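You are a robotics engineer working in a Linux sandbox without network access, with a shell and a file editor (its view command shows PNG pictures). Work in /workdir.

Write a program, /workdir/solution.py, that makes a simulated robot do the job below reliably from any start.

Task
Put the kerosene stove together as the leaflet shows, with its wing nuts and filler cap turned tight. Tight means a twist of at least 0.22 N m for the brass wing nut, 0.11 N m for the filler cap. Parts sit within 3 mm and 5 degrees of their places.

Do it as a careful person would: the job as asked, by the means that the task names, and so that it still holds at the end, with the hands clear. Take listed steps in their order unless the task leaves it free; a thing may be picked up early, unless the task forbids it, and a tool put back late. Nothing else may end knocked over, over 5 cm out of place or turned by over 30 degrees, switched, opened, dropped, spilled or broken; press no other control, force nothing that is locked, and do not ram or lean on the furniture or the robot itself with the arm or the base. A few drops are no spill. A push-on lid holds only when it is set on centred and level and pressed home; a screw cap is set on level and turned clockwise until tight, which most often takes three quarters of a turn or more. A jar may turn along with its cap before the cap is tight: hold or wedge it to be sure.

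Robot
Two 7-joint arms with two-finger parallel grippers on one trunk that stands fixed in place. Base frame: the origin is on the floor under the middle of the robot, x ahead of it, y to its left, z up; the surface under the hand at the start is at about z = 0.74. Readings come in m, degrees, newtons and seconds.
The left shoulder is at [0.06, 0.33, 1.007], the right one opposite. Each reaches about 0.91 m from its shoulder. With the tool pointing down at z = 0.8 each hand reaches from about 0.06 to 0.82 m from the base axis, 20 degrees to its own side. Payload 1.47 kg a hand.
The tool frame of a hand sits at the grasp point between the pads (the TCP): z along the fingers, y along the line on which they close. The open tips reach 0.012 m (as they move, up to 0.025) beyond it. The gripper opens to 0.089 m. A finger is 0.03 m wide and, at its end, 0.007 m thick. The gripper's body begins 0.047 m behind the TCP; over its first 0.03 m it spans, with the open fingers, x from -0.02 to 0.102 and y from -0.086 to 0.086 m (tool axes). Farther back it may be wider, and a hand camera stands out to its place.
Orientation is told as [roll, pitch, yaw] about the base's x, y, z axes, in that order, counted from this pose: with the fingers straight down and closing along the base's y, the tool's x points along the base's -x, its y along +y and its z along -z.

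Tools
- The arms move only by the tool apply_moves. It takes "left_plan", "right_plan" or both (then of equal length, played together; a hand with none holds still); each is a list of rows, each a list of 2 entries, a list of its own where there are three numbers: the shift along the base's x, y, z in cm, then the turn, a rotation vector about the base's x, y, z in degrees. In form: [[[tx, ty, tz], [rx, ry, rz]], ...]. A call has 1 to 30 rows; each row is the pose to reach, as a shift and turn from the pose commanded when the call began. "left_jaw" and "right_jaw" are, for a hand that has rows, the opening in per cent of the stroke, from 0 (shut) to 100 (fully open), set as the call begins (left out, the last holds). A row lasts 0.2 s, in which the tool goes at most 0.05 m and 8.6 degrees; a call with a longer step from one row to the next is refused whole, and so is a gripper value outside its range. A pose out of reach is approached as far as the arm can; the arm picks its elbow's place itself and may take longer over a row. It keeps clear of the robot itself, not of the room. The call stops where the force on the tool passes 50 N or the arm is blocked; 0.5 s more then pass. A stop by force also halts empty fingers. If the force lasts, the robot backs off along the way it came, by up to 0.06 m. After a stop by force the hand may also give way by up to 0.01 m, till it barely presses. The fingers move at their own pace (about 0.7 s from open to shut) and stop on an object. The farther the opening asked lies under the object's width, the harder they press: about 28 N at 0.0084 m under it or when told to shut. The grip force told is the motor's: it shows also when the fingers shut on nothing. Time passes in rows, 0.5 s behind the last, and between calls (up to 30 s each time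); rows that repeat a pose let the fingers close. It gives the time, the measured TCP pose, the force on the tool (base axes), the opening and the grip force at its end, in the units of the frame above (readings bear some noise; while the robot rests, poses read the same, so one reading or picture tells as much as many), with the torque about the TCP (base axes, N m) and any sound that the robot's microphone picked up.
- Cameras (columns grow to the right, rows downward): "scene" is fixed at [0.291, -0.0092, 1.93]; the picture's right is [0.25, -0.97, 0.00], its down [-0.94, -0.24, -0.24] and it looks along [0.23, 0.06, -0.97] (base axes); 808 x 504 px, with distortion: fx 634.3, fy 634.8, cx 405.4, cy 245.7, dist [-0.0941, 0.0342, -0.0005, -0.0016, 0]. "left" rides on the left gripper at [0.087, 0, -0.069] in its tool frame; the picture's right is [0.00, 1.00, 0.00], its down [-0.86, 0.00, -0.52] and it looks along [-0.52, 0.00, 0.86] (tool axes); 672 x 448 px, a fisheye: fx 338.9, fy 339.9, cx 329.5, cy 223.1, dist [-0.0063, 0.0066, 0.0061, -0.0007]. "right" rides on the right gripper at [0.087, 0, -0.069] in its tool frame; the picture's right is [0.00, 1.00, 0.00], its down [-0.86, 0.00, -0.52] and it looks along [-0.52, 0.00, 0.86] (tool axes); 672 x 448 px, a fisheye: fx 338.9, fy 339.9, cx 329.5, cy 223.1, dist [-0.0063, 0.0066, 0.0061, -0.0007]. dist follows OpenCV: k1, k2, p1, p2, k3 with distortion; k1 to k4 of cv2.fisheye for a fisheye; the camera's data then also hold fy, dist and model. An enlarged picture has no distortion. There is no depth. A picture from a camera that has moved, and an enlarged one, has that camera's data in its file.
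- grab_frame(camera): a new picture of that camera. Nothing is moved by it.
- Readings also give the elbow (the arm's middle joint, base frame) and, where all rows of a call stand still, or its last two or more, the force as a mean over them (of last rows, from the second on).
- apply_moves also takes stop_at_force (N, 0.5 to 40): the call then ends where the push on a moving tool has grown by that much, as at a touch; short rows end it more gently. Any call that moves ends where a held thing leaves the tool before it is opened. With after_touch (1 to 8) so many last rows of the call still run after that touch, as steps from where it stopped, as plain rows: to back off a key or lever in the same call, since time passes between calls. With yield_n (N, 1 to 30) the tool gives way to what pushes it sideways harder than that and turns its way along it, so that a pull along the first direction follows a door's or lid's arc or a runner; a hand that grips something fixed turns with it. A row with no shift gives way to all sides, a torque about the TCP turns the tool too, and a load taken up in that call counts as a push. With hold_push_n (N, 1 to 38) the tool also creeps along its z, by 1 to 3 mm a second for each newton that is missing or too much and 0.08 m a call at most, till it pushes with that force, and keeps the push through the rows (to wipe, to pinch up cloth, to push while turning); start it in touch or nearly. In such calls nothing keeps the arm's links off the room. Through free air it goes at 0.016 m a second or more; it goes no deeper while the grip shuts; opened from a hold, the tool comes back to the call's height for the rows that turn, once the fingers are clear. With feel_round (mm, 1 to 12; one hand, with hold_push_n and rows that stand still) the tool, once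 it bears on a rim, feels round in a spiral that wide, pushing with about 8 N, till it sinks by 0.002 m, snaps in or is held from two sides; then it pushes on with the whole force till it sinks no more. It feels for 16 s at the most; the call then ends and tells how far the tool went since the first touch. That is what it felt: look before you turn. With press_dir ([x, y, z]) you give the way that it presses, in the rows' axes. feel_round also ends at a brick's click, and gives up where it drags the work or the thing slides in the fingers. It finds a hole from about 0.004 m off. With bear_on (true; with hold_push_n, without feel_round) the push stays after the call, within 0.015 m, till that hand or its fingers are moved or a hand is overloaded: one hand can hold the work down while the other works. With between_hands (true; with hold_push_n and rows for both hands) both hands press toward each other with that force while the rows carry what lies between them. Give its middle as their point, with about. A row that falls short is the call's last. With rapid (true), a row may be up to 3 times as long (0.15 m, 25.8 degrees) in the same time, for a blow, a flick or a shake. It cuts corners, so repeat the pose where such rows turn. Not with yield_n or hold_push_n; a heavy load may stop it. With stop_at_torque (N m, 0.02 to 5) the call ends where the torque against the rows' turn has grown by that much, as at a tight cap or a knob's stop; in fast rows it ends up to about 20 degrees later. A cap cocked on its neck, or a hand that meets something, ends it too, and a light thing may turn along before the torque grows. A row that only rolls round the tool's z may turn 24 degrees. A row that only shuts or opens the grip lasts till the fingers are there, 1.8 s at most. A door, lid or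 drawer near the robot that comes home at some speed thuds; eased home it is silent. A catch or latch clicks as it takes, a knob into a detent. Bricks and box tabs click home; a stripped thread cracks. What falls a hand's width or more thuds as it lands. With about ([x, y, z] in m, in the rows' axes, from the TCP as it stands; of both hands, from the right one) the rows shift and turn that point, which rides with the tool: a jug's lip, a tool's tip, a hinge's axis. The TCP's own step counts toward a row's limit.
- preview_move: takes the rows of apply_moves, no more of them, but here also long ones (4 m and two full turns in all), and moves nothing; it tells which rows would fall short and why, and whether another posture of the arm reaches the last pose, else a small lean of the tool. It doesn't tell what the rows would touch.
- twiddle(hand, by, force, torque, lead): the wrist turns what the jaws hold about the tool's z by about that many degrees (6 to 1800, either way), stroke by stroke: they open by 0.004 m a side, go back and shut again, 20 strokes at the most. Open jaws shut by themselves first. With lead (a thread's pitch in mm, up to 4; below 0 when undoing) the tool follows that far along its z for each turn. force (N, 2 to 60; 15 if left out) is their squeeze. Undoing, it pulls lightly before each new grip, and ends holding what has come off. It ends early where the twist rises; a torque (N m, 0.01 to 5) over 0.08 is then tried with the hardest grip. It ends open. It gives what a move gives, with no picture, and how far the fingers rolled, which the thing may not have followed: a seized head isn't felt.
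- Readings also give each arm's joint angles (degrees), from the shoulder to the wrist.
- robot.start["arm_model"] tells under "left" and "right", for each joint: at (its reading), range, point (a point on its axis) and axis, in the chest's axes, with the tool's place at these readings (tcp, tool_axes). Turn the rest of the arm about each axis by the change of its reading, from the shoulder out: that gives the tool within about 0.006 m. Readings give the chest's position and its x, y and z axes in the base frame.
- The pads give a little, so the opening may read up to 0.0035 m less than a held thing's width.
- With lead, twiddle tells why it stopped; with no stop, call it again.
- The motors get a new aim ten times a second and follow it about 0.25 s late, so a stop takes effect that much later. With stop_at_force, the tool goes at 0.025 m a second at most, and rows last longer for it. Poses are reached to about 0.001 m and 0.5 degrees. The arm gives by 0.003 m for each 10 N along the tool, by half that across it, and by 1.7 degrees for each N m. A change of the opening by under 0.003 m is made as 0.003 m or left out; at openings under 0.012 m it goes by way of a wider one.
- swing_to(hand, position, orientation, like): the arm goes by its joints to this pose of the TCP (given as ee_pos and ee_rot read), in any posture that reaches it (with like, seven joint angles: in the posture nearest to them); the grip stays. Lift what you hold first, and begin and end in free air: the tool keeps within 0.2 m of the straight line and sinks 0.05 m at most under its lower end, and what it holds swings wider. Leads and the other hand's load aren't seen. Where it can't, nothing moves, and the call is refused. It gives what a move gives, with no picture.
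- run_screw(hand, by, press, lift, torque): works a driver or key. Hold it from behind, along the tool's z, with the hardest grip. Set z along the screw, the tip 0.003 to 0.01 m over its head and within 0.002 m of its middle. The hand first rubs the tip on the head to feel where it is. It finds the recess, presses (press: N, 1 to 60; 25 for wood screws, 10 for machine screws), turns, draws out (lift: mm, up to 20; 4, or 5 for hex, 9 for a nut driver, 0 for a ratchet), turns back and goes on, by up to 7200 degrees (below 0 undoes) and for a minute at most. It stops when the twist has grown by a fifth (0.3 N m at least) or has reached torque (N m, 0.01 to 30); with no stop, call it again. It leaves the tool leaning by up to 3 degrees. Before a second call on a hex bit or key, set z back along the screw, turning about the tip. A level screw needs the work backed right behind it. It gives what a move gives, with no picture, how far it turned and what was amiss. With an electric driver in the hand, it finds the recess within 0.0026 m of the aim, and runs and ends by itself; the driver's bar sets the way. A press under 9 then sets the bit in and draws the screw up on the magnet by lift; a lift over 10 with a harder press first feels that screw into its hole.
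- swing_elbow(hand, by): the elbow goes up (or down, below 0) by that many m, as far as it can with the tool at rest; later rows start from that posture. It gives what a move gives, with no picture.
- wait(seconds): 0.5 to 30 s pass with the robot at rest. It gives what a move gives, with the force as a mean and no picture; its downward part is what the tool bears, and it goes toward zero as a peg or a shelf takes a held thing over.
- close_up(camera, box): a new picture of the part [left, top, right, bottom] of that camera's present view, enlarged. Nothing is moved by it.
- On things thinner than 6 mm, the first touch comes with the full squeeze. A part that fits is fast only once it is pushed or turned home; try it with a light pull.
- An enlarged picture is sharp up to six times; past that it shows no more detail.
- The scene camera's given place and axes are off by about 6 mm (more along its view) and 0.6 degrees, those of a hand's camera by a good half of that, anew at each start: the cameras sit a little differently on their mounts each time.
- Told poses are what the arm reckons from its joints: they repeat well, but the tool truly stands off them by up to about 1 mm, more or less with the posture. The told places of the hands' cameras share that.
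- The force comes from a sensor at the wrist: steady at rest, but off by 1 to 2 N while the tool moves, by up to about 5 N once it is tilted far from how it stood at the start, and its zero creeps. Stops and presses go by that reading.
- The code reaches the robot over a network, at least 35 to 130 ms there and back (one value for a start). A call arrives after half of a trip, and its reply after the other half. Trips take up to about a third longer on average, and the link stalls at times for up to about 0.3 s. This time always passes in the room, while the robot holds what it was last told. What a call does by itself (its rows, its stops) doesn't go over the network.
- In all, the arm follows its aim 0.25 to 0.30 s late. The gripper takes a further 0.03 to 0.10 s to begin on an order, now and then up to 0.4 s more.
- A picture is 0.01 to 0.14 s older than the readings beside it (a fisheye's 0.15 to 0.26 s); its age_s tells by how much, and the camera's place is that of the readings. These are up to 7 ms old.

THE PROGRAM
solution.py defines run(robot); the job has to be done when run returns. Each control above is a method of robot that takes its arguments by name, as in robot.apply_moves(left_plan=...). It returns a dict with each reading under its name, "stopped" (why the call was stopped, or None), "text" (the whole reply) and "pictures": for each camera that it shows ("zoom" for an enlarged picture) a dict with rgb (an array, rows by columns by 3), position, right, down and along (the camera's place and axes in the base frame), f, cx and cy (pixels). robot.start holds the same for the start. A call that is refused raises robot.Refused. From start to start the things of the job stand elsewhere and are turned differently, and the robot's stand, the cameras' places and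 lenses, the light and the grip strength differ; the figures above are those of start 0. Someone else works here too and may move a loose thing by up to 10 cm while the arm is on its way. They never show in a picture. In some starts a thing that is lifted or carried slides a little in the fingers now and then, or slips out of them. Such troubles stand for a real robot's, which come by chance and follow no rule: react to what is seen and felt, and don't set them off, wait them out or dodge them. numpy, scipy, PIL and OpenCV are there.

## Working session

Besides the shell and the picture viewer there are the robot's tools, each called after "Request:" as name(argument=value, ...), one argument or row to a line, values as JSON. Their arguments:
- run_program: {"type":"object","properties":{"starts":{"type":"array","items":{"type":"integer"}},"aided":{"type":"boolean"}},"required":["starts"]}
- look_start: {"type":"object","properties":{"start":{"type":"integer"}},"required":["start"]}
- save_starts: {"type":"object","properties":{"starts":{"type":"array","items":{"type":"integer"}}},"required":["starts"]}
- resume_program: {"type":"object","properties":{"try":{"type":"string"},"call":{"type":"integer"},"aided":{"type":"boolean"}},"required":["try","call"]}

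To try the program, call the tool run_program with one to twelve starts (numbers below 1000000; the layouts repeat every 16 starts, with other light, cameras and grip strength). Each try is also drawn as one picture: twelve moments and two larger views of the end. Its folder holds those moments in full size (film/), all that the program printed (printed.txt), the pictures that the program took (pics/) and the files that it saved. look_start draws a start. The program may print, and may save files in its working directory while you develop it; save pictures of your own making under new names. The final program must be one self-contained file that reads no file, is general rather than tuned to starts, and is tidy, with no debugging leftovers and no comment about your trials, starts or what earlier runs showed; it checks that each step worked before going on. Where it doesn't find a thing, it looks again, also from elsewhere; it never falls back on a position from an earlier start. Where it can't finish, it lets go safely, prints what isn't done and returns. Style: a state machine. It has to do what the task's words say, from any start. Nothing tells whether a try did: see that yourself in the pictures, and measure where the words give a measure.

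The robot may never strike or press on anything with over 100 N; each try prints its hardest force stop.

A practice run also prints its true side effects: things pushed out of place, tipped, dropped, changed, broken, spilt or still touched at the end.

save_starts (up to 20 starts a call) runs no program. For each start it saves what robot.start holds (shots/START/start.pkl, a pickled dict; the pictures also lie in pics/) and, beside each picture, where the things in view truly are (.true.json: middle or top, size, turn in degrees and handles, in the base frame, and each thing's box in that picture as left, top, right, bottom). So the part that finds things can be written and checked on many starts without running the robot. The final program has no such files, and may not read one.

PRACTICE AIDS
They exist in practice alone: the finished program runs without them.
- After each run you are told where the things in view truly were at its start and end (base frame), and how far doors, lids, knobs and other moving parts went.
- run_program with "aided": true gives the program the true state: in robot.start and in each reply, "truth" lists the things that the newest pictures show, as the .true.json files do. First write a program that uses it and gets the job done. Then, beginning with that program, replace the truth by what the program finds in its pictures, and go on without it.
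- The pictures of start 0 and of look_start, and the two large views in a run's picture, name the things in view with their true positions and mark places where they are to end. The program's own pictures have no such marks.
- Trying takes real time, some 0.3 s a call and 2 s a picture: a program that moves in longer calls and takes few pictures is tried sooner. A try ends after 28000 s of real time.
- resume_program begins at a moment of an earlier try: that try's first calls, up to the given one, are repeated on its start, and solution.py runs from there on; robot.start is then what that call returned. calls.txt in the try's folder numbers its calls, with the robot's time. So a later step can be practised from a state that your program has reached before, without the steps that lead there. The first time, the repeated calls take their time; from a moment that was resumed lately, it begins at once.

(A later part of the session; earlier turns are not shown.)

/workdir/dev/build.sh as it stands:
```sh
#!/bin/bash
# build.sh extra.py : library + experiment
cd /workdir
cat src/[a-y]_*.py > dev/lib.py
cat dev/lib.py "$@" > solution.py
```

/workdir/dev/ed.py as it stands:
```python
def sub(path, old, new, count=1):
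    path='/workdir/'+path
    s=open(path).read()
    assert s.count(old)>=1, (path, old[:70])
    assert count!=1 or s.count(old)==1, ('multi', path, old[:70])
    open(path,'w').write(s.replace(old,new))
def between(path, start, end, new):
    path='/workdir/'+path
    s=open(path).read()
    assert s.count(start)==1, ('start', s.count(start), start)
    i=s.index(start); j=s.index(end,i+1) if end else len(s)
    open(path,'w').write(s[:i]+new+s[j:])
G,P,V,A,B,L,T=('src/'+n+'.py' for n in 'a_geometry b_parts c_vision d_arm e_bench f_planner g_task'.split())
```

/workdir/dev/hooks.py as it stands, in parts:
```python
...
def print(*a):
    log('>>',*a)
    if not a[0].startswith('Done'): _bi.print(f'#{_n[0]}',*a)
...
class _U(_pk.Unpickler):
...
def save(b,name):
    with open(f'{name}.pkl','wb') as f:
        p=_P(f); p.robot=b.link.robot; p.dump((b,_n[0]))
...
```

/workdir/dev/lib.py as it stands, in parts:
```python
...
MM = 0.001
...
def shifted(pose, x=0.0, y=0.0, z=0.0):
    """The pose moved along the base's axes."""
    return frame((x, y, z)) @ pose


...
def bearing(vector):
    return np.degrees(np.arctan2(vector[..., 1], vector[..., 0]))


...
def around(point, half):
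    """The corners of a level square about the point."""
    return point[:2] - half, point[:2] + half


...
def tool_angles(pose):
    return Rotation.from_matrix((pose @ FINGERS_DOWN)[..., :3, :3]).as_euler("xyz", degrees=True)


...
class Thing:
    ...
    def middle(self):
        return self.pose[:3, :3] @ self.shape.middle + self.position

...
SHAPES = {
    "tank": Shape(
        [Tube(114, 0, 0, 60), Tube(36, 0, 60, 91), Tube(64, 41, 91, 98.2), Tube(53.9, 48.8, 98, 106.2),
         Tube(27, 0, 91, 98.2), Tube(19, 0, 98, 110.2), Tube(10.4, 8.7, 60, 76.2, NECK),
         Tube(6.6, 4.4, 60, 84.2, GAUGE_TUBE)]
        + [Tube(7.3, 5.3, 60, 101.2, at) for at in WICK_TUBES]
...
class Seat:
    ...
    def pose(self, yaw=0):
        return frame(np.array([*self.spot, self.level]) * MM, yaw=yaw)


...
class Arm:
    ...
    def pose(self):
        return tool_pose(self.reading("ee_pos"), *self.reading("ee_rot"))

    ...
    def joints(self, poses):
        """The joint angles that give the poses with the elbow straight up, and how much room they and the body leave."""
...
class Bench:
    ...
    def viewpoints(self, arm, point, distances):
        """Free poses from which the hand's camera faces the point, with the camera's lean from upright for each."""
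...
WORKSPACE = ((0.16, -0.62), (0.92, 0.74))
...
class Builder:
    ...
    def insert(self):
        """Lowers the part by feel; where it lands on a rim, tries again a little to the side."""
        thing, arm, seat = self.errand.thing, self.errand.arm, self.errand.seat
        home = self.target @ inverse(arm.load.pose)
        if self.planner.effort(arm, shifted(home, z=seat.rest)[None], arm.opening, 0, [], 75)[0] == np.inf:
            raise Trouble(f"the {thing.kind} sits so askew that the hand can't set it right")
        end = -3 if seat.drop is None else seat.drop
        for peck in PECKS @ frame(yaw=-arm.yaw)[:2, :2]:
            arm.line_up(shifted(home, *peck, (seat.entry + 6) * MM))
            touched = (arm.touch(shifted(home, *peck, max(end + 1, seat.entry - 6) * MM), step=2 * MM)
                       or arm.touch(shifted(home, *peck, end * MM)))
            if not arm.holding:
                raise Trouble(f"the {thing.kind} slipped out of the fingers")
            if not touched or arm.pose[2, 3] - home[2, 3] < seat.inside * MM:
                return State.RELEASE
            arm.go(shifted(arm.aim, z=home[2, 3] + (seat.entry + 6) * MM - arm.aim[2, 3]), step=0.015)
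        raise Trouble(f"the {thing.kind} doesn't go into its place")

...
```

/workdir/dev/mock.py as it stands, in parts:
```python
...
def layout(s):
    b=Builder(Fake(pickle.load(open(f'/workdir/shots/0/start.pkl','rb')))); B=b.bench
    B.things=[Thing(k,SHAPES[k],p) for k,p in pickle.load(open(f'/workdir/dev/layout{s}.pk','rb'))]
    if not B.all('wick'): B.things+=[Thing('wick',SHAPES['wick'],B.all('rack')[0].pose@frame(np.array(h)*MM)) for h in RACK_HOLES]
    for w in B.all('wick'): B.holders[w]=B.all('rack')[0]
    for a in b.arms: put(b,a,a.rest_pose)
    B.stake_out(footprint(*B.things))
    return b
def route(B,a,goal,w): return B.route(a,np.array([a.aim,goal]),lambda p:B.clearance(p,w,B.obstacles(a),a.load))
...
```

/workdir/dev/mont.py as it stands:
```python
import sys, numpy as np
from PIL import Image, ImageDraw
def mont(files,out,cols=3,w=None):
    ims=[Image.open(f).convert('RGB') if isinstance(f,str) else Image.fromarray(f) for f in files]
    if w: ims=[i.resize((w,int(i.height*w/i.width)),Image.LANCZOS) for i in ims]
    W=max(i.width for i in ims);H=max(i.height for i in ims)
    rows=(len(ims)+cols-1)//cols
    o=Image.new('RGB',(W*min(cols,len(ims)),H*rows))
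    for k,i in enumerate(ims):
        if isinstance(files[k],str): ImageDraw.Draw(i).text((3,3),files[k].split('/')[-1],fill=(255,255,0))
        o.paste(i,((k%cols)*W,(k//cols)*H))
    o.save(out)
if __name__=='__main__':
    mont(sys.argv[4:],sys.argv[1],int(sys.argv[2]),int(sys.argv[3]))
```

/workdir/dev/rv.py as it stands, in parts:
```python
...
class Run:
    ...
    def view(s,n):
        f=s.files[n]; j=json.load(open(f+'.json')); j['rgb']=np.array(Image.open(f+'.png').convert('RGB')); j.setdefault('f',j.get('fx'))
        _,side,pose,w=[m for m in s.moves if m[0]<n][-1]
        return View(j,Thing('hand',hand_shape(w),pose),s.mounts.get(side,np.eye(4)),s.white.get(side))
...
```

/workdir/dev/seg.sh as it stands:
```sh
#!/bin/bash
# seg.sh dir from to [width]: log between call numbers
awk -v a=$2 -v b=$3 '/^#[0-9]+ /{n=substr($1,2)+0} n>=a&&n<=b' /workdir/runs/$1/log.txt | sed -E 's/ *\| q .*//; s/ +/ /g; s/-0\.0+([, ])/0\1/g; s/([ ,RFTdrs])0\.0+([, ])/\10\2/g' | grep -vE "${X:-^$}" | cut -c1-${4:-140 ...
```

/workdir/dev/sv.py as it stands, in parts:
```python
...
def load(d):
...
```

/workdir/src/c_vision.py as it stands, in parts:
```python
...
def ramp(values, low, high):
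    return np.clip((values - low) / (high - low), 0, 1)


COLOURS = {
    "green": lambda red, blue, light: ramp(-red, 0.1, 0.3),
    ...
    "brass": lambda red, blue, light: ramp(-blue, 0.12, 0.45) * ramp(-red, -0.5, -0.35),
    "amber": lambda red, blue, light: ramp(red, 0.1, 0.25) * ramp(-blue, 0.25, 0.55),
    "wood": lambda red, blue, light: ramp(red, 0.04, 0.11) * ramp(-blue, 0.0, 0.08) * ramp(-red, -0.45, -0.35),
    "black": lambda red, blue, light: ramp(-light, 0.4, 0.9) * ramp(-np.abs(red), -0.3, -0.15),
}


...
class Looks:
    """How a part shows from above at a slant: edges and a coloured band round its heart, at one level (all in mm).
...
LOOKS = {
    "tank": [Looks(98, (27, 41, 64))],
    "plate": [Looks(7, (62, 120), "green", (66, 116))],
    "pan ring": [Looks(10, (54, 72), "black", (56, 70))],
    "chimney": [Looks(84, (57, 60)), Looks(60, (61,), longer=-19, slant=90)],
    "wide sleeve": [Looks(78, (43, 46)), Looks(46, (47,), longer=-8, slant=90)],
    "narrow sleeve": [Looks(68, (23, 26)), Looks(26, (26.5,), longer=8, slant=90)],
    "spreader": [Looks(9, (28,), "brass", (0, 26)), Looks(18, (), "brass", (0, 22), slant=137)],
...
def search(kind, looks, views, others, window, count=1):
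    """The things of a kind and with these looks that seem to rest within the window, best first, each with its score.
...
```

```bash
cd /workdir && grep -h "^#\(586\|589\|590\|591\) " runs/044_start68/log.txt | cut -c1-190; X='NOTHING' dev/seg.sh 044_start68 669 684 150;  X='NOTHING' dev/seg.sh 044_start68 717 734 150; grep -h "^#\(376\|377\|378\|379\|380\|394\|396\) " runs/044_start68/log.txt | cut -c1-190; cat > dev/t.py <<'EOF'
from rv import *
R=Run('044_start68'); cs=[c for c in R.calls if 367<c<=374]; print(cs)
Image.fromarray(np.hstack([cv2.resize(R.view(c).rgb,None,fx=.75,fy=.75) for c in cs])).save('/workdir/dev/o.png')
EOF
cd dev; python t.py
```

```text
#586 t1375 r7  P282.4,184.6,862.6 R-0.2,0.1,-115.3 F0.1,-0.2,-0.1 T0.05,0.02,-0.01 w14.4/28  | q 45,26,25,104,-13,54,10
#589 t1381 r6  P314.8,-301.4,787.0 R3.2,2.1,179.1 F-10.6,7.4,36.1 T-1.66,-0.46,-0.37 w14.4/28  | q 4,-20,4,173,-4,26,13
#590 t1382 r4  P309.9,-302.1,833.8 R-0.1,0.1,179.7 F0.2,-0.2,-0.1 T0.05,0.01,-0.02 w14.4/28  | q 6,-32,-0,170,0,42,7
#591 t1384 r2  P310.9,-302.9,862.2 R0.2,0.2,179.7 F0.1,-0.2,-0.1 T0.06,0.00,-0.02 w14.4/28  | q 6,-37,0,168,-0,49,7
#669 t1552 r18 P446.8,-32.0,1007.9 R-0.2,-30.2,86.8 F-0.5,-0.2,0.5 T0,-0.05,-0.04 w14.0/27
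 fit look_at_stove tank M(0.59,582) d-0.6,-1.0,-0.1 r0,0,0.2 s-0.4
#671 t1554 r2 P446.4,-33.6,1004.6 R-0.1,-30.2,86.8 F-0.2,-0.2,0.4 T0,-0.02,-0.02 w14.0/28
 fit look_at_load nut M(0.98,159) d-0.4,0,-0.2 r0.1,0.2,0.1 s-0.0
 fit look_at_guide tank M(0.73,41) d-0.8,-1.1,0 r0,0,-0.1 s0.0
== insert nut real 1852
#673 t1555 r2 P445.2,-35.8,988.0 R-0.1,-30.2,86.7 F-0.5,-0.2,0.5 T-0.01,-0.06,-0.04 w13.7/29
#674 t1557 r7 force=4 P445.6,-35.3,984.0 R-0.1,-30.2,86.8 F-0.5,-0.2,0.8 T0.01,-0.05,-0.03 w13.7/27 the force on the tool chan
#675 t1558 r1 P446.1,-35.7,988.0 R-0.2,-30.2,86.8 F-0.2,-0.4,0.4 T0.04,-0.03,-0.02 w13.7/28
#676 t1558 r1 P445.6,-32.8,987.7 R-0.2,-30.2,86.8 F-0.6,-0.4,0.3 T0.04,-0.07,-0.05 w13.7/28
#677 t1560 r7 force=4 P445.7,-33.2,982.8 R-0.1,-30.1,86.7 F-0.8,-0.1,0.5 T0,-0.03,-0.03 w13.7/28 the force on the tool chan
#678 t1561 r1 P445.5,-33.1,988.3 R-0.1,-30.2,86.7 F-0.4,-0.3,0.4 T0.02,-0.06,-0.04 w13.7/28
#679 t1561 r1 P445.3,-37.2,988.5 R0.2,-30.6,87.1 F-0.3,-0.2,0.4 T0.02,-0.03,-0.03 w13.7/28
#680 t1563 r7 force=4 P445.2,-36.5,983.7 R0.2,-30.6,87.1 F-0.5,-0.3,1.0 T-0.01,-0.04,-0.04 w13.7/28 the force on the tool chan
#681 t1564 r1 P445.5,-36.6,987.9 R0.2,-30.6,87.1 F-0.3,-0.3,0.4 T0.02,-0.04,-0.03 w13.7/27
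#682 t1565 r1 P443.7,-34.5,988.3 R0.3,-29.9,86.5 F-0.4,-0.2,0.5 T0.01,-0.05,-0.04 w13.7/28
#683 t1566 r7 force=4 P443.9,-34.5,984.0 R0.3,-29.9,86.5 F-0.6,-0.4,1.0 T0.01,-0.06,-0.05 w13.7/28 the force on the tool chan
#684 t1567 r1 P444.2,-34.7,988.0 R0.3,-29.9,86.5 F-0.6,-0.2,0.3 T0.02,-0.08,-0.06 w13.7/28
#717 t1602 r1 P445.1,-39.3,988.2 R0.7,-30.3,86.7 F-0.3,-0.2,0.2 T0.03,-0.03,-0.02 w13.7/27
>> Setback: the nut doesn't go into its place.
== recover nut real 1923
#718 t1604 r5 P444.8,-39.5,1048.5 R0.5,-30.3,86.9 F-0.3,-0.2,0.4 T0.02,-0.04,-0.03 w13.7/28
== aim nut real 1925
#719 t1605 r3 P444.9,-35.0,1007.4 R-0.3,-30.1,87.2 F-0.5,-0.2,0.4 T0.02,-0.05,-0.04 w13.7/28
 fit look_at_stove tank M(0.61,626) d-0.1,1.5,0 r0,0,-0.5 s-0.2
#721 t1606 r2 P443.9,-32.8,1003.8 R-0.3,-30.1,86.7 F-0.4,-0.3,0.5 T0.02,-0.05,-0.04 w13.7/27
 fit look_at_load nut M(0.98,164) d0.7,0,0.4 r-0.6,0.1,-0.4 s-1.1
 fit look_at_guide tank M(0.76,52) d0,0.9,0 r0,0.0,0 s0.1
== insert nut real 1930
#723 t1607 r1 P443.8,-30.9,989.0 R-0.9,-30.0,86.1 F-0.3,-0.4,0.6 T0.03,-0.02,-0.02 w13.7/28
#724 t1609 r7 force=4 P444.2,-31.2,982.5 R-0.8,-30.0,86.0 F-0.5,-0.9,0.6 T0,-0.05,-0.03 w13.7/28 the force on the tool chan
#725 t1610 r1 P443.9,-31.3,989.5 R-0.9,-30.0,86.0 F-0.3,-0.2,0.4 T0.01,-0.03,-0.03 w13.7/28
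#726 t1611 r1 P444.5,-30.1,989.4 R-0.3,-30.1,85.7 F-0.2,-0.3,0.2 T0.04,-0.02,-0.03 w13.7/28
#727 t1613 r7 force=4 P444.6,-30.0,983.8 R-0.3,-30.0,85.8 F-0.5,-0.4,1.0 T0.02,-0.03,-0.03 w13.7/28 the force on the tool chan
#728 t1613 r1 P444.2,-30.0,988.9 R-0.3,-30.1,85.8 F-0.1,-0.3,0.2 T0.03,-0.02,-0.02 w13.7/28
#729 t1614 r1 P444.4,-32.4,989.1 R-0.3,-30.1,85.8 F-0.3,-0.1,0.3 T0,-0.04,-0.03 w13.7/28
#730 t1616 r7 force=4 P444.1,-32.3,977.5 R-0.4,-30.1,85.8 F-0.4,-0.2,0.4 T0.01,-0.05,-0.03 w13.7/28
#731 t1617 r4 force=4 P444.4,-32.7,971.8 R-0.3,-30.1,85.8 F0.2,-0.2,1.1 T0.02,-0.03,-0.03 w13.7/28 the force on the tool chan
== release nut real 1945
#732 t1618 r1 jaw=25.3 P444.4,-32.7,971.7 R-0.3,-30.1,85.8 F-0.4,-0.2,0.7 T0.01,-0.04,-0.03 w22.7/0
#733 t1620 r3 P444.1,-32.2,1005.4 R-0.3,-30.1,85.8 F-0.2,-0.2,0.4 T0.02,-0.02,-0.02 w22.7/0
== check nut real 1947
 fit look_at_guide tank M(0.88,38) d-0.2,0.1,0 r0,0.0,0 s-0.0
 fit shows_seated nut M(0.98,166) d0.2,-0.1,-0.2 r-0.2,0,-0.1 s0.4
== plan nut real 1948
>> Done: nut.
== plan real 1948
== finish real 1948
#377 t858 r25 jaw=100 P201.6,-513.5,1008.1 R0.2,-0.1,79.9 F0.3,0.1,0.1 T0.01,0.03,-0.01 w88.8/0  | q -46,-51,-4,150,-4,81,52
#379 t862 r9 jaw=100 P289.0,-337.0,930.6 R25.2,30.0,60.0 F0.4,0.2,-0.2 T-0.01,0.03,-0.01 w88.8/0  | q -51,-20,54,137,3,92,121
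#396 t902 rswing_to  P369.7,-330.0,1160.0 R0.1,-0.2,-179.8 F0.2,-0.2,0.1 T0.05,0.00,-0.01 w88.8/0  | q 0,-29,0,112,-0,97,-0
[370, 372, 374]
```

View /workdir/dev/o.png

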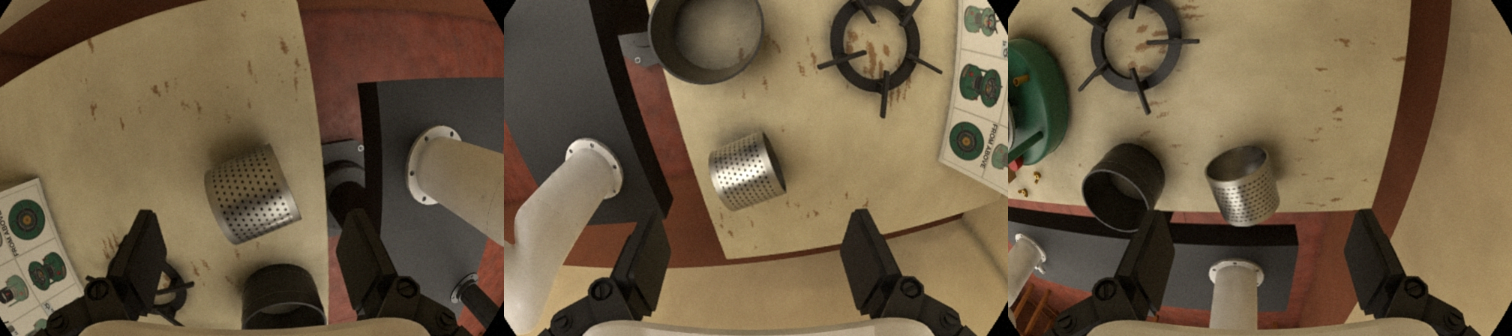

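```bash
cd /workdir && PYTHONPATH=dev python - <<'EOF'
from ed import *
sub(V,'''    "amber": lambda red, blue, light: ramp(red, 0.1, 0.25) * ramp(-blue, 0.25, 0.55),
''','')
sub(V,'"amber"','"brass"')
sub(V,'''* ramp(-np.abs(red), -0.3, -0.15),
''','''* ramp(-np.abs(red), -0.3, -0.15),
    "pierced": lambda red, blue, light: ramp(dark_specks(light), 0.02, 0.08) * ramp(-np.abs(red), -0.15, -0.08),
''')
sub(V,'''COLOURS = {''','''def dark_specks(light):
    return cv2.blur(cv2.morphologyEx(light, cv2.MORPH_BLACKHAT, np.ones((3, 3), np.uint8)), (5, 5))


COLOURS = {''')
sub(V,'Looks(60, (61,), longer=-19, slant=90)','Looks(75, (60,), "black", (0, 54), longer=-18, slant=90)')
sub(V,'Looks(46, (47,), longer=-8, slant=90)','Looks(60, (46,), "pierced", (0, 38), longer=-7, slant=90)')
sub(V,'Looks(26, (26.5,), longer=8, slant=90)','Looks(33, (26,), "pierced", (0, 20), longer=8, slant=90)')
sub(T,'shifted(home, z=seat.rest)[None]','shifted(home, z=seat.rest + 5 * MM)[None]')
EOF
dev/build.sh dev/hooks.py
cat > dev/t.py <<'EOF'
from rv import *
import warnings; warnings.simplefilter('ignore')
exec(open('/workdir/dev/hooks.py').read().split('class _U')[1].split('def save')[0].join(['import pickle as _pk\nclass _U','']))
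for name,n,k,kind,p in (('044_start68',374,3,'wide sleeve',(.364,-.411)),('044_start68',388,3,'wide sleeve',(.364,-.411)),('044_start68',512,10,'wide sleeve',(.364,-.411)),('042_start74',278,3,'narrow sleeve',(.549,-.273)),('043_start66',278,3,'narrow sleeve',(.458,-.083)),('043_start66',473,3,'chimney',(.477,-.228))):
    R=Run(name); cs=[c for c in R.calls if c<=n and 'zoom' not in R.files[c]][-k:]; views=[R.view(c) for c in cs]
    if name[:3]=='042': things=[Thing(k_,SHAPES[k_],q) for k_,q in pickle.load(open('layout74.pk','rb')) if k_ not in(kind,'cap','dipstick')]
    else:
        u=_U(open([q for q in sorted(glob.glob(R.d+'/p0*.pkl')) if int(q[-8:-4])<=n][-1],'rb')); u.robot=None; things=[o for o in u.load()[0].bench.things if o.kind!=kind]
    f=search(kind,LOOKS[kind][1],views,things,around(np.array(p)+0.03,0.2) if k==3 else WORKSPACE)
    print(name,cs[-3:],[(round(s,2),(t.middle[:2]*1000).round(),round(bearing(t.pose[:3,2]))) for s,t in f])
import mock
b=mock.layout(68); B=b.bench; a=b.arms[1]
for pt in ((.22,-.29,.78),(.33,-.3,.75),(.3,0,.75),(.8,-.3,.75)):
    poses,l=B.viewpoints(a,np.array(pt),(0.2,0.26,0.34)); poses=poses[l<35]; bad=[]
    for p in poses[::max(1,len(poses)//25)]:
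        if mock.route(B,a,p,0.089) is None: bad.append(p)
    print(pt,len(poses),len(bad),[((p[:3,3]*1000).round(),tool_angles(p).round(),a.joints(p)[0].round()) for p in bad[:3]])
EOF
cd dev; python t.py
```

```text
044_start68 [370, 372, 374] [(0.34, array([ 345., -357.]), -166)]
044_start68 [384, 386, 388] [(0.34, array([ 345., -357.]), -166)]
044_start68 [508, 510, 512] [(0.22, array([ 346., -357.]), -166), (0.13, array([ 356., -393.]), -159)]
042_start74 [274, 276, 278] [(0.43, array([ 549., -273.]), 163)]
043_start66 [272, 274, 278] [(0.24, array([458., -82.]), 166), (0.16, array([458., -82.]), 166), (0.11, array([468., -68.]), 148)]
043_start66 [466, 469, 471] [(0.35, array([ 478., -228.]), -60), (0.16, array([ 452., -215.]), -150)]
(0.22, -0.29, 0.78) 94 0 []
(0.33, -0.3, 0.75) 156 0 []
(0.3, 0, 0.75) 110 0 []
(0.8, -0.3, 0.75) 0 0 []
```

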